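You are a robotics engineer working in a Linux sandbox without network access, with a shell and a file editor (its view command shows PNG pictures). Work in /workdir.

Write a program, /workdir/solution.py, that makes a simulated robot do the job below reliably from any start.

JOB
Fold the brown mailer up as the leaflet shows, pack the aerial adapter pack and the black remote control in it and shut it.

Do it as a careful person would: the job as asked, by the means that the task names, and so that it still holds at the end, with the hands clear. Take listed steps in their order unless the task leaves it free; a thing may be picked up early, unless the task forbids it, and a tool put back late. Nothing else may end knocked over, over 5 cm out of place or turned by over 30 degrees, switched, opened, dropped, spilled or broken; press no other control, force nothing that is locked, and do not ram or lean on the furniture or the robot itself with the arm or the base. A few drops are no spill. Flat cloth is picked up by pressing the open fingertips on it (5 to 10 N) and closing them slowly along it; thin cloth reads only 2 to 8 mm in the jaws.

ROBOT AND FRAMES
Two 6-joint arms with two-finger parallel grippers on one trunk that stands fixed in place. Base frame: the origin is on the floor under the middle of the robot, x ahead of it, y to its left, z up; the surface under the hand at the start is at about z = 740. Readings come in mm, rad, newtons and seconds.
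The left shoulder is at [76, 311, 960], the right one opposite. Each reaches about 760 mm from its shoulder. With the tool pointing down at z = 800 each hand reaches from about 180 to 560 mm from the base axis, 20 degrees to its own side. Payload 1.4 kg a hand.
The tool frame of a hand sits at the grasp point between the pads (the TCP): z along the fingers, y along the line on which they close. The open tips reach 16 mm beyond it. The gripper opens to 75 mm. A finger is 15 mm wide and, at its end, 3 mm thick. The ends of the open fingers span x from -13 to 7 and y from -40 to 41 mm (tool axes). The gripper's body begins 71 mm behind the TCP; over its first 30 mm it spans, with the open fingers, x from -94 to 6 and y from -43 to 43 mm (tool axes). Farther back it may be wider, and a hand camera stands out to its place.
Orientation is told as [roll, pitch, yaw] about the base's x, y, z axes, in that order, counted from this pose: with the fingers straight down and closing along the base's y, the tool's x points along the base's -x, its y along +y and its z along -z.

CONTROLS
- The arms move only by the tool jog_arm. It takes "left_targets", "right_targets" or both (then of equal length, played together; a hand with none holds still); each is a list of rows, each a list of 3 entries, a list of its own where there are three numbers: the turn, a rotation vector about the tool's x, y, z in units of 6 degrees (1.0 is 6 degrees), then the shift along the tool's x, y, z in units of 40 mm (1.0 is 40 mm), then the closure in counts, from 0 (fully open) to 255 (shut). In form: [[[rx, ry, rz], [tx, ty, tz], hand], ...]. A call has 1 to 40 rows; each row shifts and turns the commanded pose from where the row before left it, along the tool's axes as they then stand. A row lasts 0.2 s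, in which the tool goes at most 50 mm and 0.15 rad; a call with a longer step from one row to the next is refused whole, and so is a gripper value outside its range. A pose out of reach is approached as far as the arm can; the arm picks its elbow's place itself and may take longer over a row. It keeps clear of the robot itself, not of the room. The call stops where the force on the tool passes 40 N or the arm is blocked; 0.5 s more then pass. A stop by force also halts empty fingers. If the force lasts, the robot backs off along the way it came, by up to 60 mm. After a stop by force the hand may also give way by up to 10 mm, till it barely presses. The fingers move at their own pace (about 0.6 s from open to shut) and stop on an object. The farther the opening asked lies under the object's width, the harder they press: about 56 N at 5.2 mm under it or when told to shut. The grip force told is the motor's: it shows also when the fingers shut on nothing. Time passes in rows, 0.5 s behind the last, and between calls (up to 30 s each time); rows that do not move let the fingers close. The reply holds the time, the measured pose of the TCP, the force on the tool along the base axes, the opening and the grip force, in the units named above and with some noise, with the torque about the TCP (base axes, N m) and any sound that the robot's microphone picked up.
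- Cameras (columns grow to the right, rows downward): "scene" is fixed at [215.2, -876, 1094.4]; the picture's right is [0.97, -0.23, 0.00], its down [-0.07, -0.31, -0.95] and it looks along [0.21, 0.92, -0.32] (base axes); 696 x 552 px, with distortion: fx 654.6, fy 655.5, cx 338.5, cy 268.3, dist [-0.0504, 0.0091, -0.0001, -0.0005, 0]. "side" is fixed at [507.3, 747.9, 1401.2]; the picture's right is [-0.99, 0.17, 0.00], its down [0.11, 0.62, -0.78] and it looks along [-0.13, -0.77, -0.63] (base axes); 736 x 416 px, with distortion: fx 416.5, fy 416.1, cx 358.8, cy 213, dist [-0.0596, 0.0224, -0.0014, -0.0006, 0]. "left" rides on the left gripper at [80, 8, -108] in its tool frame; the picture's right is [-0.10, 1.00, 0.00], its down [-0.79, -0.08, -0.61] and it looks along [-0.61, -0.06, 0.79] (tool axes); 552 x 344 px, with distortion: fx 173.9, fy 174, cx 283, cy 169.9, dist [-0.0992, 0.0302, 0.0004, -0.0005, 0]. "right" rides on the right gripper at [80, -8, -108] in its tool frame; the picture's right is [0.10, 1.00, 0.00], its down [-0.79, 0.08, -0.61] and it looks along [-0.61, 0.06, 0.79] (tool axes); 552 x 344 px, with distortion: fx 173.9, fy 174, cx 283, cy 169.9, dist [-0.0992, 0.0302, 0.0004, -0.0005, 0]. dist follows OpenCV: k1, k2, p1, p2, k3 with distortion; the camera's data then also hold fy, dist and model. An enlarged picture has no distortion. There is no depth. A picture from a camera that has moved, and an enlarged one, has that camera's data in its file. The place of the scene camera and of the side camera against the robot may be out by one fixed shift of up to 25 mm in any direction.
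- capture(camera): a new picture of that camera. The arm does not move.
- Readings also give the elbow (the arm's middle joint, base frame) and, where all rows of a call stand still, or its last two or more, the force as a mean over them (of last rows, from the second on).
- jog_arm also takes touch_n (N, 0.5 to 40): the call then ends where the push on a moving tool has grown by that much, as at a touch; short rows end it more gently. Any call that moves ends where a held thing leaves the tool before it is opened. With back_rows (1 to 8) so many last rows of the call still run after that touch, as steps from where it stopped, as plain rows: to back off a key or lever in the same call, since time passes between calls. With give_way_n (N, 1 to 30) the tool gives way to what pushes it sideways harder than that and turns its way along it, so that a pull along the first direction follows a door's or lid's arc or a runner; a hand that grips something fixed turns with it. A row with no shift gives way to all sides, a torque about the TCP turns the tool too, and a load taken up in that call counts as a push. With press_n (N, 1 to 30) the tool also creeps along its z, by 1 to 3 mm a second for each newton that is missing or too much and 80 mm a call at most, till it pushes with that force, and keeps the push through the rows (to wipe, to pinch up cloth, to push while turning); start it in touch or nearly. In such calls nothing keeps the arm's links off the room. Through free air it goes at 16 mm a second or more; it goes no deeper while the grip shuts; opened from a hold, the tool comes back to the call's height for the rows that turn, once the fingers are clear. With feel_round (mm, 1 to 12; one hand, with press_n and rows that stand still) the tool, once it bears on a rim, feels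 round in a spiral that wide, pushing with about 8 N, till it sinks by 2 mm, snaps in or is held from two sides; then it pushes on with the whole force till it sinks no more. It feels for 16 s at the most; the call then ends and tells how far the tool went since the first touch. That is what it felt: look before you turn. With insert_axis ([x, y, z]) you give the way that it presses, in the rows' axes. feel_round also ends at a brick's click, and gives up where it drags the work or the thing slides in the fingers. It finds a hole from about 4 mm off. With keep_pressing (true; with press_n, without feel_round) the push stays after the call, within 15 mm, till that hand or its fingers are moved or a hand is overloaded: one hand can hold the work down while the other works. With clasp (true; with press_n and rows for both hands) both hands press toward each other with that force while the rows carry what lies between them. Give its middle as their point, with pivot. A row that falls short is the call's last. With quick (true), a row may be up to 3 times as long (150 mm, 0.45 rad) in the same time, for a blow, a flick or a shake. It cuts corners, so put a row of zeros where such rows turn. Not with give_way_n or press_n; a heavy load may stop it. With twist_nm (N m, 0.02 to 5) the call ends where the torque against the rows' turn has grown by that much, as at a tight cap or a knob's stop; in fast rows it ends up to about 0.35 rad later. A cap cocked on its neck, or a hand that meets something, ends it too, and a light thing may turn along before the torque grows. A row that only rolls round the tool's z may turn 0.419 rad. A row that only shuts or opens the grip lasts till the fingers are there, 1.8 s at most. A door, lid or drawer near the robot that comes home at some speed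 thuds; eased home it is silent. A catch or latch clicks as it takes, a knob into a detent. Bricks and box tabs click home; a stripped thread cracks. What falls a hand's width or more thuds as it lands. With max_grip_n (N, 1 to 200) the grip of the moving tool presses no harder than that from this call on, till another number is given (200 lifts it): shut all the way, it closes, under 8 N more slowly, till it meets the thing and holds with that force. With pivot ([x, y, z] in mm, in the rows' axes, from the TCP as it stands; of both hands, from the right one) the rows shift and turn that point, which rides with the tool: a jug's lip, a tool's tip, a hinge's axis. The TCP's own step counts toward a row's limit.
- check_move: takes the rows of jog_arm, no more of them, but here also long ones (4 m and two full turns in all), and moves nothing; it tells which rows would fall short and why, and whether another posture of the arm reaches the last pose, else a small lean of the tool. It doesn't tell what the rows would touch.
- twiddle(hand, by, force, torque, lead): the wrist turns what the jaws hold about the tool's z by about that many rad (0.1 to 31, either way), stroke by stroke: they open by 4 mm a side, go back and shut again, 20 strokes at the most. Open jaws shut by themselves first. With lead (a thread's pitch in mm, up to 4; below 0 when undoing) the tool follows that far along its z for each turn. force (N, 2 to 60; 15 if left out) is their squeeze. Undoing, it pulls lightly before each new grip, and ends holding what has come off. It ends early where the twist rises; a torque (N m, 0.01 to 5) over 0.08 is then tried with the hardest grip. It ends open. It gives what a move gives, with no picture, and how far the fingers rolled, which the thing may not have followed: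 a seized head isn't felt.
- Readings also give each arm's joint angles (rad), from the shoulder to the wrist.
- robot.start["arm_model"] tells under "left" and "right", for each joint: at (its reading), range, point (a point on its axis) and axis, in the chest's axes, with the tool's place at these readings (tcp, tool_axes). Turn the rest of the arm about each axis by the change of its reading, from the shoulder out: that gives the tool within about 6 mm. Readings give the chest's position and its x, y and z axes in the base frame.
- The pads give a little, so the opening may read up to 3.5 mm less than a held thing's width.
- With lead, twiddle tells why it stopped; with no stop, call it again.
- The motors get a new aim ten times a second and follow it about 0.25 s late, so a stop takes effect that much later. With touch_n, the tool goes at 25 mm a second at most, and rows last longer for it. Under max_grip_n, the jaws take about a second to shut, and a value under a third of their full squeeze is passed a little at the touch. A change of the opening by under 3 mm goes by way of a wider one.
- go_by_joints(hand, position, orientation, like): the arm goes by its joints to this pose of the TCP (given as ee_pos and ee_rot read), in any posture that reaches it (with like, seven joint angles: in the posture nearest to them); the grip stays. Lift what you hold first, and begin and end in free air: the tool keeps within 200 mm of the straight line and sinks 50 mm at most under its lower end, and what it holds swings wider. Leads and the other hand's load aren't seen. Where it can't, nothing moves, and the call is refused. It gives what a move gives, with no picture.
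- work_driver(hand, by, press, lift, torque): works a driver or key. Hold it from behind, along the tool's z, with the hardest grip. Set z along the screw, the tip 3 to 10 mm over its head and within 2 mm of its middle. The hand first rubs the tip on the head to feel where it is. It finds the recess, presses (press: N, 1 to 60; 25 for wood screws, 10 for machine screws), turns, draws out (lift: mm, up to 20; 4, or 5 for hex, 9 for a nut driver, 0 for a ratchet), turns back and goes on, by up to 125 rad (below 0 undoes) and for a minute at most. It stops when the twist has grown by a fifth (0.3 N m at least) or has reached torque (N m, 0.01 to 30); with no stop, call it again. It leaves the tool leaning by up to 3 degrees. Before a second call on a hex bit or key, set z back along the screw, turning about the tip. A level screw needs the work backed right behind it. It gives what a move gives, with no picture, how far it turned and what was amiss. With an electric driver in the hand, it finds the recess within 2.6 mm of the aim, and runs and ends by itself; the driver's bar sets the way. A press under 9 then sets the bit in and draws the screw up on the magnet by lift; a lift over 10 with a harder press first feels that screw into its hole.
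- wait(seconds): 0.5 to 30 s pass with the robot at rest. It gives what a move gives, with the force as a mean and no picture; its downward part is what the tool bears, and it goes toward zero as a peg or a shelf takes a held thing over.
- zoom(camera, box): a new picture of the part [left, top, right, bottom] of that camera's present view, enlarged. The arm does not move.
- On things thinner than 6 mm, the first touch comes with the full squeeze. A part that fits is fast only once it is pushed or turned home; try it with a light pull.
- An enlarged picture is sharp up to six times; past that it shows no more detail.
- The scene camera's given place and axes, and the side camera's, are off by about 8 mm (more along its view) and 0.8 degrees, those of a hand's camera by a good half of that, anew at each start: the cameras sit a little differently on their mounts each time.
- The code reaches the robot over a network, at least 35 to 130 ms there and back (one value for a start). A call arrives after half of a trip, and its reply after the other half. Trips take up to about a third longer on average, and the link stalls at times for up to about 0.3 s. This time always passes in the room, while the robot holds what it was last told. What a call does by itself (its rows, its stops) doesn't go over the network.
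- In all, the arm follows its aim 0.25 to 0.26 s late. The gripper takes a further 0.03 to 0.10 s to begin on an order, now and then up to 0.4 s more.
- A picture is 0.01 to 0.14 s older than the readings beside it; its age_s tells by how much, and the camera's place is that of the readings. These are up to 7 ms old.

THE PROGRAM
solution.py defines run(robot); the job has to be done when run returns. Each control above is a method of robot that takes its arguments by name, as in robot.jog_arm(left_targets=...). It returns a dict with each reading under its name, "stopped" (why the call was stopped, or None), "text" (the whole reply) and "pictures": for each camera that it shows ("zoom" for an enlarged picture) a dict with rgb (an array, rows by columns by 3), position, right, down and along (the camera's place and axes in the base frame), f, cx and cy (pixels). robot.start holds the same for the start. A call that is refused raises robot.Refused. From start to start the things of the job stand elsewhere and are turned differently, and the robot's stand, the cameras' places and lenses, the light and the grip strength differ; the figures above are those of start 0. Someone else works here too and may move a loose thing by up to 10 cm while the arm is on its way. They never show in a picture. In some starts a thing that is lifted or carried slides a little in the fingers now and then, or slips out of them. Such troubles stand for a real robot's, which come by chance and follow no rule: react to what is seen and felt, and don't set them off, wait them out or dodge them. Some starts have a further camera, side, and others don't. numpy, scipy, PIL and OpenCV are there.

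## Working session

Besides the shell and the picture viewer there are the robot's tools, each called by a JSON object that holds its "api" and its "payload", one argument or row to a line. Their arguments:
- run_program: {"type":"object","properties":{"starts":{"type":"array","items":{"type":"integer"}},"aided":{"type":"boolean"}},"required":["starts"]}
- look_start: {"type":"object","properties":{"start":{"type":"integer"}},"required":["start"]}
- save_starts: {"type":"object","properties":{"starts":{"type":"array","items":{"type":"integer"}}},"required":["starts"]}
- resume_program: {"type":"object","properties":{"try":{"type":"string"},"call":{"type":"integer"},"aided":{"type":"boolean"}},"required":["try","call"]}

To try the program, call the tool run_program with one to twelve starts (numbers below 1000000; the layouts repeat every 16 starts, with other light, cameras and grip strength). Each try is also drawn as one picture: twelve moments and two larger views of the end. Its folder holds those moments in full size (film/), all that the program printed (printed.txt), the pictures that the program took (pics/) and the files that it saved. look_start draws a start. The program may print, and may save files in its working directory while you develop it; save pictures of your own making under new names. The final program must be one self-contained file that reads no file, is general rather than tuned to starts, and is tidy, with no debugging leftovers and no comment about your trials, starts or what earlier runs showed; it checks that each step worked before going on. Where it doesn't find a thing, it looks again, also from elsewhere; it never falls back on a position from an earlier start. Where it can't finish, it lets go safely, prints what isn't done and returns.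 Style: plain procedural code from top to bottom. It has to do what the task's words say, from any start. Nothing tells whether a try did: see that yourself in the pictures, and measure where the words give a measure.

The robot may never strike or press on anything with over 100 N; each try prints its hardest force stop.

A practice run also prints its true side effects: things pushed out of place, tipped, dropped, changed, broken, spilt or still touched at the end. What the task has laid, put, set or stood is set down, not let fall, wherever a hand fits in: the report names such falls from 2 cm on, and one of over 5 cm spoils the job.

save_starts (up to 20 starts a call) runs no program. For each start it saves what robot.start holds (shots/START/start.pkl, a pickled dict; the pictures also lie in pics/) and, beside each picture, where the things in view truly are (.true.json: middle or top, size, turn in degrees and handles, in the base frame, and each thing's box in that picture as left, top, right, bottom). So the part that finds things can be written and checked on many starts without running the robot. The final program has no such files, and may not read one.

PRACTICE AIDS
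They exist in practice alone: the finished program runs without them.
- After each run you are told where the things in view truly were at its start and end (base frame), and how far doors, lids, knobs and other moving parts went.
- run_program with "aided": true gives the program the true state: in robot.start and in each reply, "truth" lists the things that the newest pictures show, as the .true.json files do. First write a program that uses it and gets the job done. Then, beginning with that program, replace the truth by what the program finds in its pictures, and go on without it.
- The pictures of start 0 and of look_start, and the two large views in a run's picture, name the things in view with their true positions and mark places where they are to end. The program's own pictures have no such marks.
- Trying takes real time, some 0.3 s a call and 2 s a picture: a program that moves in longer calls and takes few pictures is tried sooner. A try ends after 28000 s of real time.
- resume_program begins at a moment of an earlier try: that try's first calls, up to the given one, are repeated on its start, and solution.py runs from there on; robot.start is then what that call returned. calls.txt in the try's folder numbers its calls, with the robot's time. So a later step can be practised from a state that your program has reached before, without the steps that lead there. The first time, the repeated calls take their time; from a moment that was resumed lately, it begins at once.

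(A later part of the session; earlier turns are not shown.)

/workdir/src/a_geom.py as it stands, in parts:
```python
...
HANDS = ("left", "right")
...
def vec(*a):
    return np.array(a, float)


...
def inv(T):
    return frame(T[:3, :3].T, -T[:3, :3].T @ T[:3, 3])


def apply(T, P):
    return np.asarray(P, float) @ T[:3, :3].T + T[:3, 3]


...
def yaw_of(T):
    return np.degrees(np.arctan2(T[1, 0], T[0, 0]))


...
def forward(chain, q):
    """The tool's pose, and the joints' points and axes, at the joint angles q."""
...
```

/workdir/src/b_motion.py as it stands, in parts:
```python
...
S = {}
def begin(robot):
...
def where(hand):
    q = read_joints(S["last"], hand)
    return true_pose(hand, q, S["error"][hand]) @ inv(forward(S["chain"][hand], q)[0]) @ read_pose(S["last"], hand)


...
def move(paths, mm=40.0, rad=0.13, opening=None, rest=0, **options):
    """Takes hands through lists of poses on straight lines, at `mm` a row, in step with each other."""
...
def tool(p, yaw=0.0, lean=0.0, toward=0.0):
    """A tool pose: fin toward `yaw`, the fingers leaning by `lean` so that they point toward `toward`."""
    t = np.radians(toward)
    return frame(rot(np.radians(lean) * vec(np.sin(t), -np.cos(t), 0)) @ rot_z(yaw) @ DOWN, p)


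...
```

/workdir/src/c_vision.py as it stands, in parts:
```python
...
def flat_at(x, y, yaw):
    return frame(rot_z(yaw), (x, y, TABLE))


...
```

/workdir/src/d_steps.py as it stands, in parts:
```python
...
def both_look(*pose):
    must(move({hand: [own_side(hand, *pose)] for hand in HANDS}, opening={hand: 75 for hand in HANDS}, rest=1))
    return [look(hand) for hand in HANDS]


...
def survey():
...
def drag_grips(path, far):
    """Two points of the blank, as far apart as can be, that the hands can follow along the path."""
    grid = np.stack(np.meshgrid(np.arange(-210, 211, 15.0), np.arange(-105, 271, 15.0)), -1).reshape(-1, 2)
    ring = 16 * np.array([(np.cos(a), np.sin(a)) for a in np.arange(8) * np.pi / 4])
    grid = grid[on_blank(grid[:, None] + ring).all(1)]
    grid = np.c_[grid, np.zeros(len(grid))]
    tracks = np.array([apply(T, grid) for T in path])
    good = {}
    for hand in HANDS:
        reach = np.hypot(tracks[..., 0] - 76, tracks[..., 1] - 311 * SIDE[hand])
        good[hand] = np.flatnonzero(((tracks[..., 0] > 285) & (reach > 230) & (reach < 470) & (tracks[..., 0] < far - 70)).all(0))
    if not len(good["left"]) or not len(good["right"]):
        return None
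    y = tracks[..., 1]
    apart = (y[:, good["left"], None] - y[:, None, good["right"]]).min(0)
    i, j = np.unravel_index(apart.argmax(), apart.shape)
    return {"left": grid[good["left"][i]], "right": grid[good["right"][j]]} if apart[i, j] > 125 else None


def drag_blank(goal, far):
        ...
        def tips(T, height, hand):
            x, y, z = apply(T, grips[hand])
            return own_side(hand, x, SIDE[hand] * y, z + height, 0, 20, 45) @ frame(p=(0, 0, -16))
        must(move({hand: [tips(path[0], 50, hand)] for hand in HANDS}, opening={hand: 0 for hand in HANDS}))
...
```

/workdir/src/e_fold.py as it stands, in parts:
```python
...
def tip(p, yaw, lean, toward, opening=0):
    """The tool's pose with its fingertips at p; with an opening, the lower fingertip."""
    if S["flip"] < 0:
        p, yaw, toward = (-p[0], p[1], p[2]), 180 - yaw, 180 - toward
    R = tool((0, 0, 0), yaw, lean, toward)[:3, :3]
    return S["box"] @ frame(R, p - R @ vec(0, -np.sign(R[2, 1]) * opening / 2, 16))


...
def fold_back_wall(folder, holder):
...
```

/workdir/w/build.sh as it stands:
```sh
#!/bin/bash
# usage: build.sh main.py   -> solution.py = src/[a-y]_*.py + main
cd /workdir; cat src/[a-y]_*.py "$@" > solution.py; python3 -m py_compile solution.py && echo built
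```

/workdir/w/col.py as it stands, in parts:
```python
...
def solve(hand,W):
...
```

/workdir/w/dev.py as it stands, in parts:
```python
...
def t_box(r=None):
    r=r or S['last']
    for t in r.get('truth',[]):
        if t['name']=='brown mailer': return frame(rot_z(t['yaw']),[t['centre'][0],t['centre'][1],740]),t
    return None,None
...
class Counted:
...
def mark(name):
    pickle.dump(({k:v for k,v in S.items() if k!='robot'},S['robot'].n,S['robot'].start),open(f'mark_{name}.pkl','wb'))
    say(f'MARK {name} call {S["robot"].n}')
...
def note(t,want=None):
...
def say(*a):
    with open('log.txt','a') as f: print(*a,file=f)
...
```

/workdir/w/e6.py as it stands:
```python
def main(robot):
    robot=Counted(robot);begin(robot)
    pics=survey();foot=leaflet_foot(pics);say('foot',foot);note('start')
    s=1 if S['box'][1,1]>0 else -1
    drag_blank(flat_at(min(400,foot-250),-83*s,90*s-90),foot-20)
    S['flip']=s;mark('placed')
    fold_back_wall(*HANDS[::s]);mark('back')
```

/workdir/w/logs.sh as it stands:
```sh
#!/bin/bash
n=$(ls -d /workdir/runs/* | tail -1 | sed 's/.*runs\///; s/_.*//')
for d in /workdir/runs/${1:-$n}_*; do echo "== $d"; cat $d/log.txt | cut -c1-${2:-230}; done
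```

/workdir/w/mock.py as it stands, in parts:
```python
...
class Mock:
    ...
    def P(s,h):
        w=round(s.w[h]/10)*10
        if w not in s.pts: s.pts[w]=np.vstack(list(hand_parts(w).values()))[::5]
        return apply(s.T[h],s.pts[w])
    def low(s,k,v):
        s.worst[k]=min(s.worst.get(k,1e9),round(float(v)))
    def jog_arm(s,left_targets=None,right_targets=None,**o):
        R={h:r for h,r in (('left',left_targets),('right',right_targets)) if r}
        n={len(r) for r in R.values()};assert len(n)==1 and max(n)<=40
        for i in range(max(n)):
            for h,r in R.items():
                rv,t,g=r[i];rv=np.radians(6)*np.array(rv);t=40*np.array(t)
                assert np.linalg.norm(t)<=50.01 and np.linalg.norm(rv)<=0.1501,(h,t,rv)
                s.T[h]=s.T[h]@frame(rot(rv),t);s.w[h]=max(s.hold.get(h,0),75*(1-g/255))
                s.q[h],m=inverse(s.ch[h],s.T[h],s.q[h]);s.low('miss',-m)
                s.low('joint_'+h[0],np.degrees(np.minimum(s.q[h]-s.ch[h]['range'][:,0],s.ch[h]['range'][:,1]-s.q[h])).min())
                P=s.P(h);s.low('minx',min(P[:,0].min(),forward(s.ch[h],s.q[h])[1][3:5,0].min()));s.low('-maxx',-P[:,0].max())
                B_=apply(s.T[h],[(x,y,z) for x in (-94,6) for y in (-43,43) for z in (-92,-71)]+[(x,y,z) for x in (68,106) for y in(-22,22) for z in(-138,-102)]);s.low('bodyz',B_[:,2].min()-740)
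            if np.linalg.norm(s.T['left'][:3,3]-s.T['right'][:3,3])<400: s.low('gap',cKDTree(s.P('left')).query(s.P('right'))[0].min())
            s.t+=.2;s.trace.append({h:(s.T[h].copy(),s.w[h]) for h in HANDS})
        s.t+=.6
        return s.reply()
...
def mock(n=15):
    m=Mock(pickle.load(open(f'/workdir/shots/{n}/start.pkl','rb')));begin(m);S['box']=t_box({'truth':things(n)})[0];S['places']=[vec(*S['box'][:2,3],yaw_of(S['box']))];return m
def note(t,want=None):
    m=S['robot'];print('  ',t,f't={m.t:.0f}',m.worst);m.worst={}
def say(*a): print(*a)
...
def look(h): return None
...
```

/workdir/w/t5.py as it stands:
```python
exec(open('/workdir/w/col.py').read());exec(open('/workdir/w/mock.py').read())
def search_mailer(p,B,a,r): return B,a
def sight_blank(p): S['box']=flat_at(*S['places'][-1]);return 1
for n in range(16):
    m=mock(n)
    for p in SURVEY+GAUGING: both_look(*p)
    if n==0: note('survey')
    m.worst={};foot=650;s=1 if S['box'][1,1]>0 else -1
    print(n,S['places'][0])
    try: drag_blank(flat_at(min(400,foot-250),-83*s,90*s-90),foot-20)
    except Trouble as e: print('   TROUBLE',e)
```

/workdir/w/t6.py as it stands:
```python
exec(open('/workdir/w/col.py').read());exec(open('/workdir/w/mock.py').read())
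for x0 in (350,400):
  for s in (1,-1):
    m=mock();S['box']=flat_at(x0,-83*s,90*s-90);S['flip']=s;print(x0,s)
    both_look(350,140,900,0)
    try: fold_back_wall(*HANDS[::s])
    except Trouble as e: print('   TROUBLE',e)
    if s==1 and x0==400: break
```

{"api": "run_program", "payload": {
  "starts": [15],
  "aided": true
}}

```text
start 15: the program ran to its end; ended at 15 s after 171 calls; force stops 0; side effects: none; picture: runs/017_start15/film.png
truly, at the start (base frame, mm): brown mailer middle [297.0, -20.0, 741.0], turned -88.0 degrees; aerial adapter pack middle [283.0, -416.0, 750.0], turned 65.0 degrees; brown mailer inside top [301.0, -20.0, 743.0], turned -88.0 degrees; black remote control middle [354.0, 287.0, 749.0], turned -84.0 degrees; brown mailer right inner wall middle [306.0, -214.0, 741.0], turned to 0.0 degrees (shut 90.0, open 0.0); brown mailer right wall top middle [304.0, -179.0, 741.0], turned to 0.0 degrees (shut 90.0, open 0.0); brown mailer right outer wall middle [303.0, -145.0, 741.0], turned to -0.0 degrees (shut 90.0, open 0.0); brown mailer left outer wall middle [292.0, 105.0, 741.0], turned to -0.0 degrees (shut 90.0, open 0.0); brown mailer left wall top middle [290.0, 140.0, 741.0], turned to 0.0 degrees (shut 90.0, open 0.0); brown mailer right back ear middle [389.0, -131.0, 741.0], turned to 0.0 degrees (shut 90.0, open 0.0); brown mailer left back ear middle [379.0, 99.0, 741.0], turned to 0.0 degrees (shut 90.0, open 0.0); brown mailer left inner wall middle [289.0, 174.0, 741.0], turned to 0.0 degrees (shut 90.0, open 0.0); brown mailer right front ear middle [216.0, -138.0, 741.0], turned to -0.0 degrees (shut 90.0, open 0.0); brown mailer left front ear middle [206.0, 91.0, 741.0], turned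 to -0.0 degrees (shut 90.0, open 0.0); brown mailer back wall middle [385.0, -16.0, 741.0], turned to -0.0 degrees (shut 90.0, open 0.0); brown mailer left lid wing middle [467.0, 93.0, 741.0], turned to 0.0 degrees (shut 90.0, open 0.0)
truly, at the end (base frame, mm): brown mailer middle [297.0, -20.0, 741.0], turned -88.0 degrees; aerial adapter pack middle [283.0, -416.0, 750.0], turned 65.0 degrees; brown mailer inside top [301.0, -20.0, 743.0], turned -88.0 degrees; black remote control middle [354.0, 287.0, 749.0], turned -84.0 degrees; brown mailer right back ear middle [389.0, -131.0, 741.0], turned to 0.0 degrees (shut 90.0, open 0.0); brown mailer right outer wall middle [303.0, -145.0, 741.0], turned to -0.0 degrees (shut 90.0, open 0.0); brown mailer right wall top middle [304.0, -179.0, 741.0], turned to 0.0 degrees (shut 90.0, open 0.0); brown mailer right inner wall middle [306.0, -214.0, 741.0], turned to 0.0 degrees (shut 90.0, open 0.0); brown mailer right lid wing middle [476.0, -117.0, 741.0], turned to 0.0 degrees (shut 90.0, open 0.0); brown mailer back wall middle [385.0, -16.0, 741.0], turned to -0.0 degrees (shut 90.0, open 0.0); brown mailer right front ear middle [216.0, -138.0, 741.0], turned to -0.0 degrees (shut 90.0, open 0.0); brown mailer lid middle [471.0, -12.0, 741.0], turned to -0.0 degrees (shut 90.0, open 0.0); brown mailer front wall middle [210.0, -24.0, 741.0], turned to 0.0 degrees (shut 90.0, open 0.0); brown mailer tuck flap middle [554.0, -9.0, 741.0], turned to -0.0 degrees (shut 90.0, open 0.0); brown mailer left back ear middle [379.0, 99.0, 741.0], turned to 0.0 degrees (shut 90.0, open 0.0); brown mailer left lid wing middle [467.0, 93.0, 741.0], turned to 0.0 degrees (shut 90.0, open 0.0)
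truly, parts that move: brown mailer right inner wall turns from 90 (shut) to 0 (open) degrees: 0 at the start, 0 to 0 on the way, 0 at the end; brown mailer right wall top turns from 90 (shut) to 0 (open) degrees: 0 at the start, 0 to 0 on the way, 0 at the end; brown mailer right outer wall turns from 90 (shut) to 0 (open) degrees: -0 at the start, -0 to -0 on the way, -0 at the end; brown mailer left outer wall turns from 90 (shut) to 0 (open) degrees: -0 at the start, -0 to -0 on the way, -0 at the end; brown mailer left wall top turns from 90 (shut) to 0 (open) degrees: 0 at the start, 0 to 0 on the way, 0 at the end; brown mailer right back ear turns from 90 (shut) to 0 (open) degrees: 0 at the start, 0 to 0 on the way, 0 at the end; brown mailer left back ear turns from 90 (shut) to 0 (open) degrees: 0 at the start, 0 to 0 on the way, 0 at the end; brown mailer left inner wall turns from 90 (shut) to 0 (open) degrees: 0 at the start, 0 to 0 on the way, 0 at the end
```

```bash
cd /workdir && w/logs.sh "" 700
```

```text
== /workdir/runs/017_start15
(-101.51915633927285, np.int64(800), np.int64(-45), np.int64(20), np.int64(45), "right hand would fall short: row 26, 27, 28, 29, 30, 31, 32, 33, 34, 35, 36, 37, 38 (row 26: the arm would meet the robot's body; short by 5.0 mm and 0.0 rad; no clear posture reaches the last pose from here)")
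(-411.73618223573544, np.int64(735), np.int64(135), 50, np.int64(90), 'right hand would fall short: row 1, 2, 3, 4, 5, 6, 7, 8, 9, 10, 11, 12, 13, 14, 15, 16, 17, 18, 19, 20, 21, 22, 23, 24, 25, 26, 27, 28, 29, 30, 31, 32, 33, 34, 35, 36, 37, 38 (row 1: joint 6 at its end (1 is at the shoulder); short by 75.0 mm and 0.628 rad; no clear posture reaches the last pose from here)')
(-116.68211211641005, np.int64(930), np.int64(45), np.int64(40), np.int64(90), "right hand would fall short: row 33, 34, 35, 36, 37, 38 (row 33: the arm would meet the robot's body; short by 10.0 mm and 0.0 rad; no clear posture reaches the last pose from here; it does with the tool turned by [-0.192, -0.14, -0.122] rad about the base axes)")
(47.536211893884115, np.int64(760), np.int64(-45), 50, np.int64(90), "right hand would fall short: row 29, 30, 31, 32, 33, 34, 35, 36, 37, 38 (row 29: the arm would meet the robot's body; short by 9.0 mm and 0.0 rad; no clear posture reaches the last pose from here)")
```

```bash
cd /workdir; cat > w/t7.py <<'E'
exec(open('/workdir/w/col.py').read())
import re
out,am=pickle.load(open('runs/017_start15/probe.pkl','rb'))
D=[];N=[]
for y,z,yaw,lean,toward,t in out:
    m=re.search(r"\(row (\d+): (.*?); short by ([\d.]+) mm",t)
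    if not m: N.append((round(y),z,yaw,lean,toward));continue
    if 'body' not in m[2] or m[1]=='1': continue
    x=420-8*(int(m[1])-1)+min(8,float(m[3]))
    T=tool((x,y,z),yaw,lean,toward);k,q,j=solve('right',T);P=forward(S['chain']['right'],q)[1]
    cam=apply(T,(88,-8,-120));fin=apply(T,(-90,0,-75));cyl=apply(T,(-44,0,-150))
    D.append((x,y,z,yaw,lean,toward,*cam,*P[4],*P[3],*cyl,*fin))
D=np.array(D);pickle.dump(D,open('w/body.pkl','wb'))
np.set_printoptions(precision=0,threshold=9999)
print(len(D),len(N));D=D[np.argsort(D[:,8])]
print('x y z yaw lean toward | cam | j5 | j4')
for d in D[::2]: print(' '.join(f'{v:.0f}' for v in d[:6]),'|',' '.join(f'{v:.0f}' for v in d[6:9]),'|',' '.join(f'{v:.0f}' for v in d[9:12]),'|',' '.join(f'{v:.0f}' for v in d[12:15]))
E
python3 w/t7.py
```

```text
109 15
x y z yaw lean toward | cam | j5 | j4
219 12 735 135 50 135 | 330 -88 745 | 316 -30 877 | 287 -60 949
233 -41 735 135 40 135 | 341 -138 770 | 314 -66 889 | 287 -91 965
304 -374 735 0 40 45 | 173 -425 783 | 299 -478 887 | 260 -449 956
323 -200 800 0 60 0 | 175 -208 784 | 220 -187 953 | 152 -235 964
324 18 800 0 60 0 | 176 10 784 | 215 47 944 | 185 -21 982
313 -48 760 -45 50 0 | 177 9 785 | 224 -51 912 | 183 -113 953
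225 -213 760 90 40 90 | 233 -357 795 | 264 -283 918 | 220 -286 989
266 6 735 0 50 90 | 178 -91 806 | 336 -102 864 | 276 -146 903
308 -356 760 0 40 45 | 177 -408 808 | 304 -458 914 | 261 -430 980
199 -73 760 90 40 135 | 250 -204 808 | 309 -84 905 | 283 -107 981
274 66 800 135 60 90 | 342 -66 811 | 257 -44 942 | 206 -110 954
260 47 760 90 40 45 | 223 -86 816 | 190 39 931 | 163 -32 966
260 -141 735 45 20 45 | 178 -234 818 | 278 -129 920 | 229 -167 976
267 -15 735 0 40 90 | 179 -98 822 | 340 -101 880 | 285 -141 929
284 -415 735 -45 20 0 | 179 -358 825 | 287 -469 913 | 240 -434 973
225 67 800 90 40 90 | 233 -78 835 | 241 22 979 | 204 -44 1015
267 -326 760 0 40 90 | 179 -410 847 | 343 -450 873 | 335 -446 956
188 -414 760 0 20 45 | 74 -448 850 | 216 -486 926 | 192 -457 1001
292 31 760 0 20 45 | 178 -4 850 | 318 18 940 | 279 -30 996
273 2 735 135 20 45 | 312 -84 850 | 218 26 904 | 191 -29 961
265 -373 735 0 0 135 | 177 -381 855 | 347 -384 901 | 309 -373 975
259 -171 800 90 40 45 | 222 -304 856 | 202 -189 973 | 141 -237 1004
252 -72 760 0 20 90 | 164 -120 870 | 327 -106 924 | 283 -138 989
244 -83 760 90 20 0 | 210 -171 875 | 204 -4 922 | 182 -50 989
212 -292 760 -45 0 90 | 144 -235 880 | 282 -328 926 | 243 -323 1000
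170 -57 760 0 0 45 | 82 -65 880 | 235 -24 926 | 214 -57 1000
212 24 760 -45 0 0 | 144 81 880 | 264 26 926 | 243 -7 1000
204 48 760 -45 50 90 | 136 -8 880 | 255 -78 869 | 203 -137 898
233 -221 800 0 20 0 | 109 -229 883 | 251 -204 983 | 197 -231 1042
346 -68 760 135 50 0 | 298 -125 889 | 215 -7 862 | 182 -69 908
207 -190 860 90 40 90 | 215 -334 895 | 244 -254 1024 | 193 -267 1088
252 -241 860 0 40 45 | 121 -292 908 | 250 -327 1025 | 182 -317 1073
170 -124 800 0 20 90 | 82 -173 910 | 244 -157 965 | 201 -191 1028
169 -390 800 0 20 90 | 81 -439 910 | 241 -474 947 | 226 -460 1028
170 -160 800 0 20 90 | 82 -209 910 | 248 -198 963 | 203 -223 1029
207 -252 800 0 0 135 | 119 -260 920 | 289 -242 966 | 251 -252 1040
227 -141 800 90 0 0 | 235 -229 920 | 252 -67 966 | 227 -97 1040
274 -130 800 135 0 90 | 342 -187 920 | 269 -70 966 | 243 -99 1040
252 -64 860 90 60 0 | 152 -152 927 | 114 17 954 | 104 -41 1014
188 -179 930 45 60 90 | 131 -317 931 | 258 -310 1037 | 225 -308 1114
168 77 860 0 20 0 | 44 69 943 | 162 116 1035 | 151 71 1105
196 -43 860 45 20 90 | 139 -148 950 | 249 -40 1038 | 215 -88 1098
196 -239 860 45 20 90 | 139 -344 950 | 266 -259 1030 | 222 -267 1101
201 60 860 45 20 0 | 107 -8 953 | 184 128 1031 | 171 84 1100
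169 -366 860 0 20 90 | 81 -415 970 | 243 -447 1007 | 226 -433 1088
193 -147 930 45 40 90 | 136 -276 978 | 259 -215 1090 | 203 -239 1148
148 -240 930 45 40 90 | 91 -369 978 | 217 -330 1071 | 190 -325 1150
196 -22 860 -45 0 90 | 128 35 980 | 249 -20 1026 | 227 -53 1100
196 -117 860 -45 0 90 | 128 -60 980 | 256 -121 1026 | 227 -148 1100
196 -131 860 45 0 90 | 139 -199 980 | 252 -69 1026 | 227 -100 1100
204 28 860 -45 40 90 | 136 -5 988 | 257 -77 988 | 209 -132 1030
201 -76 860 -45 20 135 | 166 -52 1003 | 302 -122 999 | 274 -143 1075
219 -364 930 -45 20 0 | 114 -307 1020 | 222 -417 1108 | 174 -382 1168
153 -218 930 -45 0 135 | 85 -161 1050 | 221 -234 1096 | 184 -249 1170
156 -222 930 135 0 45 | 224 -278 1050 | 145 -157 1096 | 125 -191 1170
```

```bash
cd /workdir; sed -i 's/z + height, 0, 20, 45) @/z + height, 0, 20) @/; s/(reach < 470)/(reach < 450)/' src/d_steps.py
python3 - <<'E'
p='/workdir/w/mock.py';s=open(p).read()
s=s.replace("                B_=apply","                c=apply(s.T[h],(88,0,-120));s.low('cam',max(c[0]-180,c[2]-860));s.low('j5x',forward(s.ch[h],s.q[h])[1][4,0])\n                B_=apply")
s=s.replace("""print('  ',t,f't={m.t:.0f}',m.worst)""","""print('  ',t,f't={m.t:.0f}',' '.join(f'{k}={v}' for k,v in sorted(m.worst.items()) if v<dict(miss=0,joint_l=15,joint_r=15,cam=20,j5x=220,minx=160,bodyz=15,gap=50).get(k,-540)))""")
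open(p,'w').write(s)
E
python3 w/t5.py | cut -c1-120; w/build.sh w/dev.py w/e6.py
```

```text
   survey t=18 joint_l=7 joint_r=7
0 [388.  44. 121.]
   dragged t=28 
1 [410. -27. -64.]
   dragged t=31 
2 [319.  28. -71.]
   dragged t=31 -maxx=-584
3 [461. -92. 106.]
   dragged t=31 -maxx=-569
4 [ 427.    4. -137.]
   dragged t=31 -maxx=-599
5 [462. -77. 151.]
   dragged t=30 -maxx=-554
6 [ 345.  -54. -180.]
   dragged t=29 -maxx=-569
7 [ 383.   13. -144.]
   dragged t=29 -maxx=-603
8 [386. -33.  15.]
   dragged t=28 
9 [336. -96. -43.]
   dragged t=29 -maxx=-584
10 [457. -85. -66.]
   dragged t=29 -maxx=-594 cam=18
11 [510.   5.  68.]
   dragged t=31 -maxx=-554
12 [ 396.  -84. -135.]
   dragged t=31 -maxx=-617
13 [ 414.  -37. -101.]
   dragged t=31 -maxx=-584
14 [355. -57.  44.]
   dragged t=29 
15 [297. -20. -88.]
   dragged t=31 -maxx=-554
built
```

{"api": "run_program", "payload": {
  "starts": [15,0],
  "aided": true
}}

```text
start 15: the program ran to its end; ended at 86 s after 52 calls; force stops 0; side effects: none; picture: runs/018_start15/film.png
truly, at the start (base frame, mm): brown mailer middle [297.0, -20.0, 741.0], turned -88.0 degrees; aerial adapter pack middle [283.0, -416.0, 750.0], turned 65.0 degrees; brown mailer inside top [301.0, -20.0, 743.0], turned -88.0 degrees; black remote control middle [354.0, 287.0, 749.0], turned -84.0 degrees; brown mailer right inner wall middle [306.0, -214.0, 741.0], turned to 0.0 degrees (shut 90.0, open 0.0); brown mailer right wall top middle [304.0, -179.0, 741.0], turned to 0.0 degrees (shut 90.0, open 0.0); brown mailer right outer wall middle [303.0, -145.0, 741.0], turned to -0.0 degrees (shut 90.0, open 0.0); brown mailer left outer wall middle [292.0, 105.0, 741.0], turned to -0.0 degrees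 (shut 90.0, open 0.0); brown mailer left wall top middle [290.0, 140.0, 741.0], turned to 0.0 degrees (shut 90.0, open 0.0); brown mailer right back ear middle [389.0, -131.0, 741.0], turned to 0.0 degrees (shut 90.0, open 0.0); brown mailer left back ear middle [379.0, 99.0, 741.0], turned to 0.0 degrees (shut 90.0, open 0.0); brown mailer left inner wall middle [289.0, 174.0, 741.0], turned to 0.0 degrees (shut 90.0, open 0.0); brown mailer right front ear middle [216.0, -138.0, 741.0], turned to -0.0 degrees (shut 90.0, open 0.0); brown mailer left front ear middle [206.0, 91.0, 741.0], turned to -0.0 degrees (shut 90.0, open 0.0); brown mailer back wall middle [385.0, -16.0, 741.0], turned to -0.0 degrees (shut 90.0, open 0.0); brown mailer left lid wing middle [467.0, 93.0, 741.0], turned to 0.0 degrees (shut 90.0, open 0.0)
truly, at the end (base frame, mm): brown mailer middle [381.0, -86.0, 742.0], turned -8.0 degrees; aerial adapter pack middle [283.0, -416.0, 750.0], turned 65.0 degrees; brown mailer inside top [381.0, -82.0, 743.0], turned -8.0 degrees; black remote control middle [354.0, 287.0, 749.0], turned -84.0 degrees; brown mailer front wall middle [368.0, -173.0, 742.0], turned to 0.0 degrees (shut 90.0, open 0.0); brown mailer left lid wing middle [302.0, 102.0, 742.0], turned to 0.1 degrees (shut 90.0, open 0.0); brown mailer tuck flap middle [418.0, 169.0, 742.0], turned to 0.1 degrees (shut 90.0, open 0.0); brown mailer lid middle [406.0, 87.0, 742.0], turned to -0.0 degrees (shut 90.0, open 0.0); brown mailer left front ear middle [255.0, -155.0, 742.0], turned to 0.3 degrees (shut 90.0, open 0.0); brown mailer left outer wall middle [257.0, -68.0, 742.0], turned to 0.1 degrees (shut 90.0, open 0.0); brown mailer right front ear middle [482.0, -188.0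, 742.0], turned to 0.1 degrees (shut 90.0, open 0.0); brown mailer left wall top middle [223.0, -63.0, 742.0], turned to 0.0 degrees (shut 90.0, open 0.0); brown mailer back wall middle [394.0, 2.0, 742.0], turned to -0.0 degrees (shut 90.0, open 0.0); brown mailer left back ear middle [280.0, 17.0, 742.0], turned to 0.2 degrees (shut 90.0, open 0.0); brown mailer right outer wall middle [505.0, -104.0, 742.0], turned to -0.0 degrees (shut 90.0, open 0.0); brown mailer right lid wing middle [510.0, 72.0, 742.0], turned to 0.1 degrees (shut 90.0, open 0.0)
truly, parts that move: brown mailer right inner wall turns from 90 (shut) to 0 (open) degrees: 0 at the start, 0 to 0 on the way, 0 at the end; brown mailer right wall top turns from 90 (shut) to 0 (open) degrees: 0 at the start, 0 to 0 on the way, 0 at the end; brown mailer right outer wall turns from 90 (shut) to 0 (open) degrees: -0 at the start, -0 to -0 on the way, -0 at the end; brown mailer left outer wall turns from 90 (shut) to 0 (open) degrees: -0 at the start, -0 to 0.2 on the way, 0.1 at the end; brown mailer left wall top turns from 90 (shut) to 0 (open) degrees: 0 at the start, 0 to 0 on the way, 0 at the end; brown mailer right back ear turns from 90 (shut) to 0 (open) degrees: 0 at the start, 0 to 0.1 on the way, 0.1 at the end; brown mailer left back ear turns from 90 (shut) to 0 (open) degrees: 0 at the start, 0 to 0.2 on the way, 0.2 at the end; brown mailer left inner wall turns from 90 (shut) to 0 (open) degrees: 0 at the start, 0 to 0 on the way, 0 at the end

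start 0: the program ran to its end; ended at 90 s after 55 calls; force stops 0; side effects: none; picture: runs/018_start0/film.png
truly, at the start (base frame, mm): brown mailer middle [388.0, 44.0, 741.0], turned 121.0 degrees; aerial adapter pack middle [436.0, -421.0, 750.0], turned 39.0 degrees; brown mailer inside top [385.0, 42.0, 743.0], turned 121.0 degrees; black remote control middle [423.0, 341.0, 749.0], turned -9.0 degrees; brown mailer left lid wing middle [292.0, -136.0, 741.0], turned to 0.0 degrees (shut 90.0, open 0.0); brown mailer left back ear middle [373.0, -99.0, 741.0], turned to 0.0 degrees (shut 90.0, open 0.0); brown mailer left inner wall middle [488.0, -123.0, 741.0], turned to 0.0 degrees (shut 90.0, open 0.0); brown mailer left wall top middle [470.0, -93.0, 741.0], turned to 0.0 degrees (shut 90.0, open 0.0); brown mailer left outer wall middle [452.0, -63.0, 741.0], turned to -0.0 degrees (shut 90.0, open 0.0); brown mailer lid middle [238.0, -45.0, 741.0], turned to -0.0 degrees (shut 90.0, open 0.0); brown mailer back wall middle [313.0, -1.0, 741.0], turned to -0.0 degrees (shut 90.0, open 0.0); brown mailer tuck flap middle [167.0, -88.0, 741.0], turned to -0.0 degrees (shut 90.0, open 0.0); brown mailer left front ear middle [522.0, -10.0, 741.0], turned to -0.0 degrees (shut 90.0, open 0.0); brown mailer right inner wall middle [289.0, 211.0, 741.0], turned to 0.0 degrees (shut 90.0, open 0.0); brown mailer right lid wing middle [184.0, 45.0, 741.0], turned to 0.0 degrees (shut 90.0, open 0.0); brown mailer front wall middle [464.0, 89.0, 741.0], turned to 0.0 degrees (shut 90.0, open 0.0)
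truly, at the end (base frame, mm): brown mailer middle [366.0, 78.0, 741.0], turned 167.0 degrees; aerial adapter pack middle [436.0, -421.0, 750.0], turned 39.0 degrees; brown mailer inside top [365.0, 74.0, 743.0], turned 167.0 degrees; black remote control middle [423.0, 341.0, 749.0], turned -9.0 degrees; brown mailer front wall middle [385.0, 163.0, 742.0], turned to 0.0 degrees (shut 90.0, open 0.0); brown mailer lid middle [326.0, -92.0, 742.0], turned to -0.0 degrees (shut 90.0, open 0.0); brown mailer tuck flap middle [308.0, -173.0, 742.0], turned to 0.0 degrees (shut 90.0, open 0.0); brown mailer left lid wing middle [429.0, -116.0, 742.0], turned to 0.1 degrees (shut 90.0, open 0.0); brown mailer right front ear middle [273.0, 188.0, 742.0], turned to 0.4 degrees (shut 90.0, open 0.0); brown mailer right outer wall middle [244.0, 106.0, 742.0], turned to 0.0 degrees (shut 90.0, open 0.0); brown mailer back wall middle [346.0, -8.0, 742.0], turned to 0.0 degrees (shut 90.0, open 0.0); brown mailer right wall top middle [210.0, 114.0, 742.0], turned to 0.0 degrees (shut 90.0, open 0.0); brown mailer right lid wing middle [224.0, -69.0, 742.0], turned to 0.2 degrees (shut 90.0, open 0.0); brown mailer left front ear middle [497.0, 137.0, 742.0], turned to 0.1 degrees (shut 90.0, open 0.0); brown mailer left back ear middle [458.0, -32.0, 742.0], turned to 0.1 degrees (shut 90.0, open 0.0); brown mailer left outer wall middle [488.0, 50.0, 742.0], turned to 0.0 degrees (shut 90.0, open 0.0)
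truly, parts that move: brown mailer left lid wing turns from 90 (shut) to 0 (open) degrees: 0 at the start, 0 to 0.1 on the way, 0.1 at the end; brown mailer left back ear turns from 90 (shut) to 0 (open) degrees: 0 at the start, 0 to 0.1 on the way, 0.1 at the end; brown mailer left inner wall turns from 90 (shut) to 0 (open) degrees: 0 at the start, 0 to 0 on the way, 0 at the end; brown mailer left wall top turns from 90 (shut) to 0 (open) degrees: 0 at the start, 0 to 0 on the way, 0 at the end; brown mailer left outer wall turns from 90 (shut) to 0 (open) degrees: -0 at the start, -0 to 0.1 on the way, 0 at the end; brown mailer lid turns from 90 (shut) to 0 (open) degrees: -0 at the start, -0 to -0 on the way, -0 at the end; brown mailer back wall turns from 90 (shut) to 0 (open) degrees: -0 at the start, -0.1 to -0 on the way, 0 at the end; brown mailer tuck flap turns from 90 (shut) to 0 (open) degrees: -0 at the start, -0 to 0.3 on the way, 0 at the end
```

```bash
cd /workdir && w/logs.sh
```

```text
== /workdir/runs/018_start0
foot 620.0
start t=23 L[51 -23 50]F[1 0 0]w75 R[-118  77  49]F[0 -1 0]w75 off1,-2,0,z0,t0 
dragged t=38 L[184 -198 215]F[0 -1 0]w75 R[-127 384 213]F[0 -1 0]w75 off0,-1,0,z1,t0  vs wanted 1,17,-28
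dragged t=49 L[42 -62 143]F[1 0 0]w75 R[-74 196 141]F[-1 0 0]w75 off-0,-1,-0,z1,t0  vs wanted 8,14,-24
dragged t=59 L[37 -58 143]F[0 0 1]w75 R[-61 201 144]F[-1 0 0]w75 off-0,-1,0,z1,t0  vs wanted 9,10,-20
dragged t=68 L[32 -57 145]F[1 0 0]w75 R[-51 209 142]F[0 0 0]w75 off-0,-1,1,z1,t0  vs wanted 7,9,-18
dragged t=78 L[33 -59 143]F[-2 0 0]w75 R[-45 211 142]F[0 0 0]w75 off-1,-1,1,z1,t0  vs wanted 7,7,-16
dragged t=88 L[30 -58 141]F[0 0 -1]w75 R[-33 213 141]F[1 1 -1]w75 off-1,-1,0,z0,t0  vs wanted 5,6,-13
Traceback (most recent call last):
  File "solution.py", line 902, in run
    try: main(robot)
         ~~~~^^^^^^^
  File "solution.py", line 912, in main
    drag_blank(flat_at(min(400,foot-250),-83*s,90*s-90),foot-20)
    ~~~~~~~~~~^^^^^^^^^^^^^^^^^^^^^^^^^^^^^^^^^^^^^^^^^^^^^^^^^^
  File "solution.py", line 793, in drag_blank
    raise Trouble("the flat mailer could not be slid into place")
<run_path>.Trouble: the flat mailer could not be slid into place

fail t=88 L[30 -58 141]F[0 0 -1]w75 R[-33 213 141]F[1 1 -1]w75 off-1,-1,0,z0,t0 
== /workdir/runs/018_start15
foot 636.0
start t=24 L[-114  87  49]F[0 -1 1]w75 R[82 80 50]F[0 -1 1]w75 off1,0,-0,z0,t0 
dragged t=38 L[-117 183 143]F[-1 0 0]w75 R[26 -53 141]F[1 0 0]w75 off1,-0,-0,z1,t0  vs wanted -30,5,-31
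dragged t=47 L[-82 210 145]F[-1 0 0]w75 R[-11 -61 141]F[-1 0 0]w75 off1,0,-0,z1,t0  vs wanted -10,-2,-15
dragged t=56 L[-76 212 143]F[0 0 -1]w75 R[-18 -63 144]F[0 1 0]w75 off0,0,0,z1,t0  vs wanted -7,-2,-12
dragged t=66 L[-74 220 144]F[0 1 0]w75 R[-20 -56 142]F[0 1 0]w75 off1,0,0,z1,t0  vs wanted -7,-2,-11
dragged t=75 L[-71 219 146]F[1 0 0]w75 R[-22 -60 140]F[-1 0 -1]w75 off1,0,0,z1,t0  vs wanted -6,-2,-10
dragged t=84 L[-63 221 146]F[-1 1 -1]w75 R[-23 -57 142]F[-2 -1 0]w75 off1,1,1,z1,t0  vs wanted -6,-3,-9
Traceback (most recent call last):
  File "solution.py", line 902, in run
    try: main(robot)
         ~~~~^^^^^^^
  File "solution.py", line 912, in main
    drag_blank(flat_at(min(400,foot-250),-83*s,90*s-90),foot-20)
    ~~~~~~~~~~^^^^^^^^^^^^^^^^^^^^^^^^^^^^^^^^^^^^^^^^^^^^^^^^^^
  File "solution.py", line 793, in drag_blank
    raise Trouble("the flat mailer could not be slid into place")
<run_path>.Trouble: the flat mailer could not be slid into place

fail t=84 L[-63 221 146]F[-1 1 -1]w75 R[-23 -57 142]F[-2 -1 0]w75 off1,1,1,z1,t0 
```

```bash
cd /workdir && ls -l --time-style=full-iso solution.py runs/018_start15 runs/018_start15/pics/*left.png | cut -c24- | awk '{print $4,$6}' | cut -c1-8,19- | head -30; head -c 1500 runs/018_start15/calls.txt; uptime
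```

```text
00:00:00 runs/018_start15/pics/000_left.png
00:00:00 runs/018_start15/pics/002_left.png
00:00:00 runs/018_start15/pics/005_left.png
00:00:00 runs/018_start15/pics/009_left.png
00:00:00 runs/018_start15/pics/012_left.png
00:00:00 runs/018_start15/pics/016_left.png
00:00:00 runs/018_start15/pics/019_left.png
00:00:00 runs/018_start15/pics/023_left.png
00:00:00 runs/018_start15/pics/029_left.png
00:00:00 runs/018_start15/pics/035_left.png
00:00:00 runs/018_start15/pics/041_left.png
00:00:00 runs/018_start15/pics/047_left.png
00:00:00 runs/018_start15/pics/053_left.png
00:00:00 runs/018_start15/pics/059_left.png
20:51:03 solution.py
 
 
 
00:00:00 calls.txt
20:56:29 film
00:00:00 film.png
20:56:17 log.txt
20:56:20 moves.pkl
20:56:20 pics
20:53:41 printed.txt
20:53:40 solution.py
1 2.1 s jog_arm
2 2.2 s capture
3 2.3 s capture
4 4.2 s jog_arm
5 4.2 s capture
6 4.3 s capture
7 7.8 s jog_arm
8 7.9 s capture
9 8.0 s capture
10 11.5 s jog_arm
11 11.6 s capture
12 11.7 s capture
13 16.1 s jog_arm
14 16.3 s capture
15 16.4 s capture
16 19.7 s jog_arm
17 19.8 s capture
18 19.9 s capture
19 24.0 s jog_arm
20 24.1 s capture
21 24.1 s capture
22 28.4 s jog_arm
23 36.0 s jog_arm
24 37.8 s jog_arm
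25 37.9 s capture
26 38.0 s capture
27 40.7 s jog_arm
28 45.8 s jog_arm
29 47.4 s jog_arm
30 47.5 s capture
31 47.6 s capture
32 50.0 s jog_arm
33 55.1 s jog_arm
34 56.5 s jog_arm
35 56.5 s capture
36 56.6 s capture
37 59.2 s jog_arm
38 64.3 s jog_arm
39 65.8 s jog_arm
40 65.8 s capture
41 65.9 s capture
42 68.5 s jog_arm
43 73.6 s jog_arm
44 75.0 s jog_arm
45 75.1 s capture
46 75.2 s capture
47 77.9 s jog_arm
48 83.1 s jog_arm
49 84.5 s jog_arm
50 84.5 s capture
51 84.6 s capture
52 86.0 s zoom
 20:56:51 up  1:54,  0 users,  load average: 0.27, 0.24, 0.15
```

```bash
cd /workdir && cat > w/e8.py <<'E'
def main(robot):
    robot=Counted(robot);begin(robot);S['box']=t_box()[0];S['flip']=1
    S['error']=pickle.load(open('/workdir/w/err15.pkl','rb')) if os.path.exists('/workdir/w/err15.pkl') else S['error']
    S['box']=flat_at(*S['box'][:2,3],-90)
    move({'left':[tool((330,400,900))],'right':[tool((380,-100,830))]});look('right')
    d=1
    for yaw,lean,toward,op,depth in [(90,0,0,0,8),(90,0,0,0,30),(90,20,180,0,12),(90,20,180,0,30),(90,45,180,0,15),(0,25,180,0,15),(180,25,180,0,15),(90,0,0,60,15),(90,0,0,60,30)]:
        b0=t_box()[0];u=(inv(S['box'])@b0)[0,3]
        P=lambda du,w:tip((u+du,45,w),yaw,lean,toward)
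        move({'right':[P(0,25),P(0,-depth)]},mm=25,opening={'right':op})
        f0=np.array(S['last']['right_wrist_force'])@S['box'][:3,:3];w0=apply(inv(S['box'])@where('right'),(0,0,16))
        move({'right':[P(60*d,-depth)]},mm=10)
        f1=np.array(S['last']['right_wrist_force'])@S['box'][:3,:3];w1=apply(inv(S['box'])@where('right'),(0,0,16))
        say(yaw,lean,toward,op,depth,'F',f0,f1,'z',w0[2].round(),'finger',(w1-w0),'blank',(t_box()[0][:2,3]-b0[:2,3])@S['box'][:2,:2],S['last']['stopped'])
        move({'right':[P(45*d,25)]});d=-d
E
w/build.sh w/dev.py w/e8.py
```

```text
built
```

{"api": "resume_program", "payload": {
  "try": "018_start15",
  "call": 52,
  "aided": true
}}

```text
start 15: the program ran to its end; ended at 136 s after 29 calls; force stops 1, the hardest at 40 N; side effects: none; picture: runs/019_start15/film.png
truly, at the start (base frame, mm): brown mailer middle [297.0, -20.0, 741.0], turned -88.0 degrees; aerial adapter pack middle [283.0, -416.0, 750.0], turned 65.0 degrees; brown mailer inside top [301.0, -20.0, 743.0], turned -88.0 degrees; black remote control middle [354.0, 287.0, 749.0], turned -84.0 degrees; brown mailer right inner wall middle [306.0, -214.0, 741.0], turned to 0.0 degrees (shut 90.0, open 0.0); brown mailer right wall top middle [304.0, -179.0, 741.0], turned to 0.0 degrees (shut 90.0, open 0.0); brown mailer right outer wall middle [303.0, -145.0, 741.0], turned to -0.0 degrees (shut 90.0, open 0.0); brown mailer left outer wall middle [292.0, 105.0, 741.0], turned to -0.0 degrees (shut 90.0, open 0.0); brown mailer left wall top middle [290.0, 140.0, 741.0], turned to 0.0 degrees (shut 90.0, open 0.0); brown mailer right back ear middle [389.0, -131.0, 741.0], turned to 0.0 degrees (shut 90.0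, open 0.0); brown mailer left back ear middle [379.0, 99.0, 741.0], turned to 0.0 degrees (shut 90.0, open 0.0); brown mailer left inner wall middle [289.0, 174.0, 741.0], turned to 0.0 degrees (shut 90.0, open 0.0); brown mailer right front ear middle [216.0, -138.0, 741.0], turned to -0.0 degrees (shut 90.0, open 0.0); brown mailer left front ear middle [206.0, 91.0, 741.0], turned to -0.0 degrees (shut 90.0, open 0.0); brown mailer back wall middle [385.0, -16.0, 741.0], turned to -0.0 degrees (shut 90.0, open 0.0); brown mailer left lid wing middle [467.0, 93.0, 741.0], turned to 0.0 degrees (shut 90.0, open 0.0)
truly, at the end (base frame, mm): brown mailer middle [399.0, -23.0, 742.0], turned -10.0 degrees; aerial adapter pack middle [283.0, -416.0, 750.0], turned 65.0 degrees; brown mailer inside top [400.0, -19.0, 743.0], turned -10.0 degrees; black remote control middle [352.0, 294.0, 749.0], turned -75.0 degrees; brown mailer front wall middle [384.0, -109.0, 742.0], turned to 0.2 degrees (shut 90.0, open 0.0); brown mailer right outer wall middle [522.0, -45.0, 742.0], turned to -0.0 degrees (shut 90.0, open 0.0); brown mailer right front ear middle [497.0, -128.0, 742.0], turned to 0.1 degrees (shut 90.0, open 0.0); brown mailer back wall middle [415.0, 64.0, 742.0], turned to -0.0 degrees (shut 90.0, open 0.0); brown mailer right wall top middle [557.0, -51.0, 742.0], turned to 0.1 degrees (shut 90.0, open 0.0); brown mailer right back ear middle [528.0, 42.0, 742.0], turned to 0.2 degrees (shut 90.0, open 0.0); brown mailer left outer wall middle [276.0, -1.0, 742.0], turned to 0.0 degrees (shut 90.0, open 0.0); brown mailer left front ear middle [271.0, -88.0, 742.0], turned to 0.1 degrees (shut 90.0, open 0.0); brown mailer right inner wall middle [590.0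, -57.0, 742.0], turned to 0.2 degrees (shut 90.0, open 0.0); brown mailer left back ear middle [302.0, 83.0, 742.0], turned to 0.4 degrees (shut 90.0, open 0.0); brown mailer left wall top middle [242.0, 5.0, 742.0], turned to 0.0 degrees (shut 90.0, open 0.0); brown mailer lid middle [430.0, 149.0, 741.0], turned to 0.0 degrees (shut 90.0, open 0.0)
truly, parts that move: brown mailer right inner wall turns from 90 (shut) to 0 (open) degrees: 0 at the start, 0 to 0.2 on the way, 0.2 at the end; brown mailer right wall top turns from 90 (shut) to 0 (open) degrees: 0 at the start, 0 to 0.2 on the way, 0.1 at the end; brown mailer right outer wall turns from 90 (shut) to 0 (open) degrees: -0 at the start, -0 to -0 on the way, -0 at the end; brown mailer left outer wall turns from 90 (shut) to 0 (open) degrees: -0 at the start, -0 to 0.1 on the way, 0 at the end; brown mailer left wall top turns from 90 (shut) to 0 (open) degrees: 0 at the start, 0 to 0 on the way, 0 at the end; brown mailer right back ear turns from 90 (shut) to 0 (open) degrees: 0 at the start, 0 to 0.2 on the way, 0.2 at the end; brown mailer left back ear turns from 90 (shut) to 0 (open) degrees: 0 at the start, 0 to 0.4 on the way, 0.4 at the end; brown mailer left inner wall turns from 90 (shut) to 0 (open) degrees: 0 at the start, 0 to 0 on the way, -0 at the end
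```

```bash
cd /workdir && w/logs.sh
```

```text
== /workdir/runs/019_start15
90 0 0 0 8 F [-0.7  1.7  4.1] [-1.   1.3  2.3] z 3.0 finger [46.9  3.5 -0.1] blank [19. -0.] None
90 0 0 0 30 F [ 1.6 -2.8 11.1] [ 4.9 -2.2 10.3] z 2.0 finger [-29.5   0.7  -0.1] blank [-21.   2.] None
90 20 180 0 12 F [ 1.8 -3.   5.6] [-1.7  0.   4.4] z 5.0 finger [42.   3.3  0.5] blank [26. -0.] None
90 20 180 0 30 F [ 4.5 -3.8 14. ] [ 7.5 -0.5 17.8] z 4.0 finger [-48.8   8.1   0.2] blank [-41.   6.] None
90 45 180 0 15 F [ 0.9 -3.   6.8] [-1.   0.   3.9] z 9.0 finger [52.5  2.7  0. ] blank [-2.  1.] None
0 25 180 0 15 F [ 1.7 -1.4  5.4] [ 1.8 -1.2  3.2] z 8.0 finger [-59.3   8.2   0.4] blank [-58.   7.] None
180 25 180 0 15 F [ 3.  -1.4  6.8] [-3.5  1.7  3.2] z 5.0 finger [37.5  7.9  1.1] blank [20.  2.] None
90 0 0 60 15 F [ 2.8 -3.   6.2] [ 4.8 -4.3  5.5] z 4.0 finger [-51.4   3.6   1.3] blank [-28.   1.] None
90 0 0 60 30 F [0.4 2.2 9.7] [-4.7  0.1  8.3] z 3.0 finger [26.1  7.7  2.1] blank [15. -0.] None
```

```bash
cd /workdir && cat > w/e8.py <<'E'
def main(robot):
    robot=Counted(robot);begin(robot);S['flip']=1
    survey();note('sv');mark('sv')
    move({'left':[tool((330,400,900))],'right':[tool((380,-100,830))]});look('right')
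    B0=S['box']
    for lean,depth in [(8,15),(16,15),(28,15),(16,30)]:
      for d in (-1,1):
        b0=t_box()[0];c=apply(inv(B0)@b0,(0,45,0))
        P=lambda du,w:tip((c[0],c[1]+du,w),-20,lean,160)
        move({'right':[P(0,25),P(0,-depth)]},mm=25,opening={'right':0})
        f0=np.array(S['last']['right_wrist_force'])@S['box'][:3,:3];w0=apply(inv(S['box'])@where('right'),(0,0,16))
        move({'right':[P(50*d,-depth)]},mm=10)
        f1=np.array(S['last']['right_wrist_force'])@S['box'][:3,:3];w1=apply(inv(S['box'])@where('right'),(0,0,16))
        say(lean,depth,'F',f0,f1,'z',w0[2].round(),'finger',(w1-w0),'blank',(t_box()[0][:2,3]-b0[:2,3])@S['box'][:2,:2],S['last']['stopped'])
        move({'right':[P(40*d,25)]})
    pics=both_look(350,140,900,0);B=search_mailer(pics,S['box'],{},{})[0]
    S["places"].append(vec(*B[:2, 3], yaw_of(B)));sight_blank(pics);note('placed');mark('placed')
    fold_back_wall(*HANDS);mark('back')
E
w/build.sh w/dev.py w/e8.py
```

```text
built
```

{"api": "resume_program", "payload": {
  "try": "018_start15",
  "call": 52,
  "aided": true
}}

```text
start 15: the program ran to its end; ended at 167 s after 56 calls; force stops 1, the hardest at 40 N; side effects: kit box is still touched; picture: runs/020_start15/film.png
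truly, at the start (base frame, mm): brown mailer middle [297.0, -20.0, 741.0], turned -88.0 degrees; aerial adapter pack middle [283.0, -416.0, 750.0], turned 65.0 degrees; brown mailer inside top [301.0, -20.0, 743.0], turned -88.0 degrees; black remote control middle [354.0, 287.0, 749.0], turned -84.0 degrees; brown mailer right inner wall middle [306.0, -214.0, 741.0], turned to 0.0 degrees (shut 90.0, open 0.0); brown mailer right wall top middle [304.0, -179.0, 741.0], turned to 0.0 degrees (shut 90.0, open 0.0); brown mailer right outer wall middle [303.0, -145.0, 741.0], turned to -0.0 degrees (shut 90.0, open 0.0); brown mailer left outer wall middle [292.0, 105.0, 741.0], turned to -0.0 degrees (shut 90.0, open 0.0); brown mailer left wall top middle [290.0, 140.0, 741.0], turned to 0.0 degrees (shut 90.0, open 0.0); brown mailer right back ear middle [389.0, -131.0, 741.0], turned to 0.0 degrees (shut 90.0, open 0.0); brown mailer left back ear middle [379.0, 99.0, 741.0], turned to 0.0 degrees (shut 90.0, open 0.0); brown mailer left inner wall middle [289.0, 174.0, 741.0], turned to 0.0 degrees (shut 90.0, open 0.0); brown mailer right front ear middle [216.0, -138.0, 741.0], turned to -0.0 degrees (shut 90.0, open 0.0); brown mailer left front ear middle [206.0, 91.0, 741.0], turned to -0.0 degrees (shut 90.0, open 0.0); brown mailer back wall middle [385.0, -16.0, 741.0], turned to -0.0 degrees (shut 90.0, open 0.0); brown mailer left lid wing middle [467.0, 93.0, 741.0], turned to 0.0 degrees (shut 90.0, open 0.0)
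truly, at the end (base frame, mm): brown mailer middle [378.0, -46.0, 741.0], turned -9.0 degrees; aerial adapter pack middle [283.0, -416.0, 750.0], turned 65.0 degrees; brown mailer inside top [379.0, -42.0, 743.0], turned -9.0 degrees; black remote control middle [354.0, 287.0, 749.0], turned -84.0 degrees; brown mailer front wall middle [365.0, -133.0, 742.0], turned to 0.1 degrees (shut 90.0, open 0.0); brown mailer lid middle [405.0, 126.0, 742.0], turned to -0.2 degrees (shut 90.0, open 0.0); brown mailer back wall middle [392.0, 41.0, 742.0], turned to 0.1 degrees (shut 90.0, open 0.0); brown mailer right front ear middle [479.0, -150.0, 742.0], turned to 0.1 degrees (shut 90.0, open 0.0); brown mailer left lid wing middle [301.0, 142.0, 742.0], turned to 0.2 degrees (shut 90.0, open 0.0); brown mailer right outer wall middle [502.0, -65.0, 742.0], turned to 0.1 degrees (shut 90.0, open 0.0); brown mailer right lid wing middle [509.0, 110.0, 742.0], turned to 0.1 degrees (shut 90.0, open 0.0); brown mailer tuck flap middle [418.0, 208.0, 742.0], turned to 0.1 degrees (shut 90.0, open 0.0); brown mailer left front ear middle [252.0, -115.0, 742.0], turned to 0.1 degrees (shut 90.0, open 0.0); brown mailer left outer wall middle [255.0, -27.0, 741.0], turned to 0.0 degrees (shut 90.0, open 0.0); brown mailer left back ear middle [278.0, 57.0, 742.0], turned to 0.3 degrees (shut 90.0, open 0.0); brown mailer right back ear middle [505.0, 22.0, 742.0], turned to 0.2 degrees (shut 90.0, open 0.0)
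truly, parts that move: brown mailer right inner wall turns from 90 (shut) to 0 (open) degrees: 0 at the start, 0 to 0 on the way, 0 at the end; brown mailer right wall top turns from 90 (shut) to 0 (open) degrees: 0 at the start, 0 to 0 on the way, 0 at the end; brown mailer right outer wall turns from 90 (shut) to 0 (open) degrees: -0 at the start, -0 to 0.2 on the way, 0.1 at the end; brown mailer left outer wall turns from 90 (shut) to 0 (open) degrees: -0 at the start, -0 to 0.4 on the way, 0 at the end; brown mailer left wall top turns from 90 (shut) to 0 (open) degrees: 0 at the start, 0 to 0 on the way, 0 at the end; brown mailer right back ear turns from 90 (shut) to 0 (open) degrees: 0 at the start, 0 to 0.2 on the way, 0.2 at the end; brown mailer left back ear turns from 90 (shut) to 0 (open) degrees: 0 at the start, 0 to 0.3 on the way, 0.3 at the end; brown mailer left inner wall turns from 90 (shut) to 0 (open) degrees: 0 at the start, 0 to 0 on the way, -0 at the end
```

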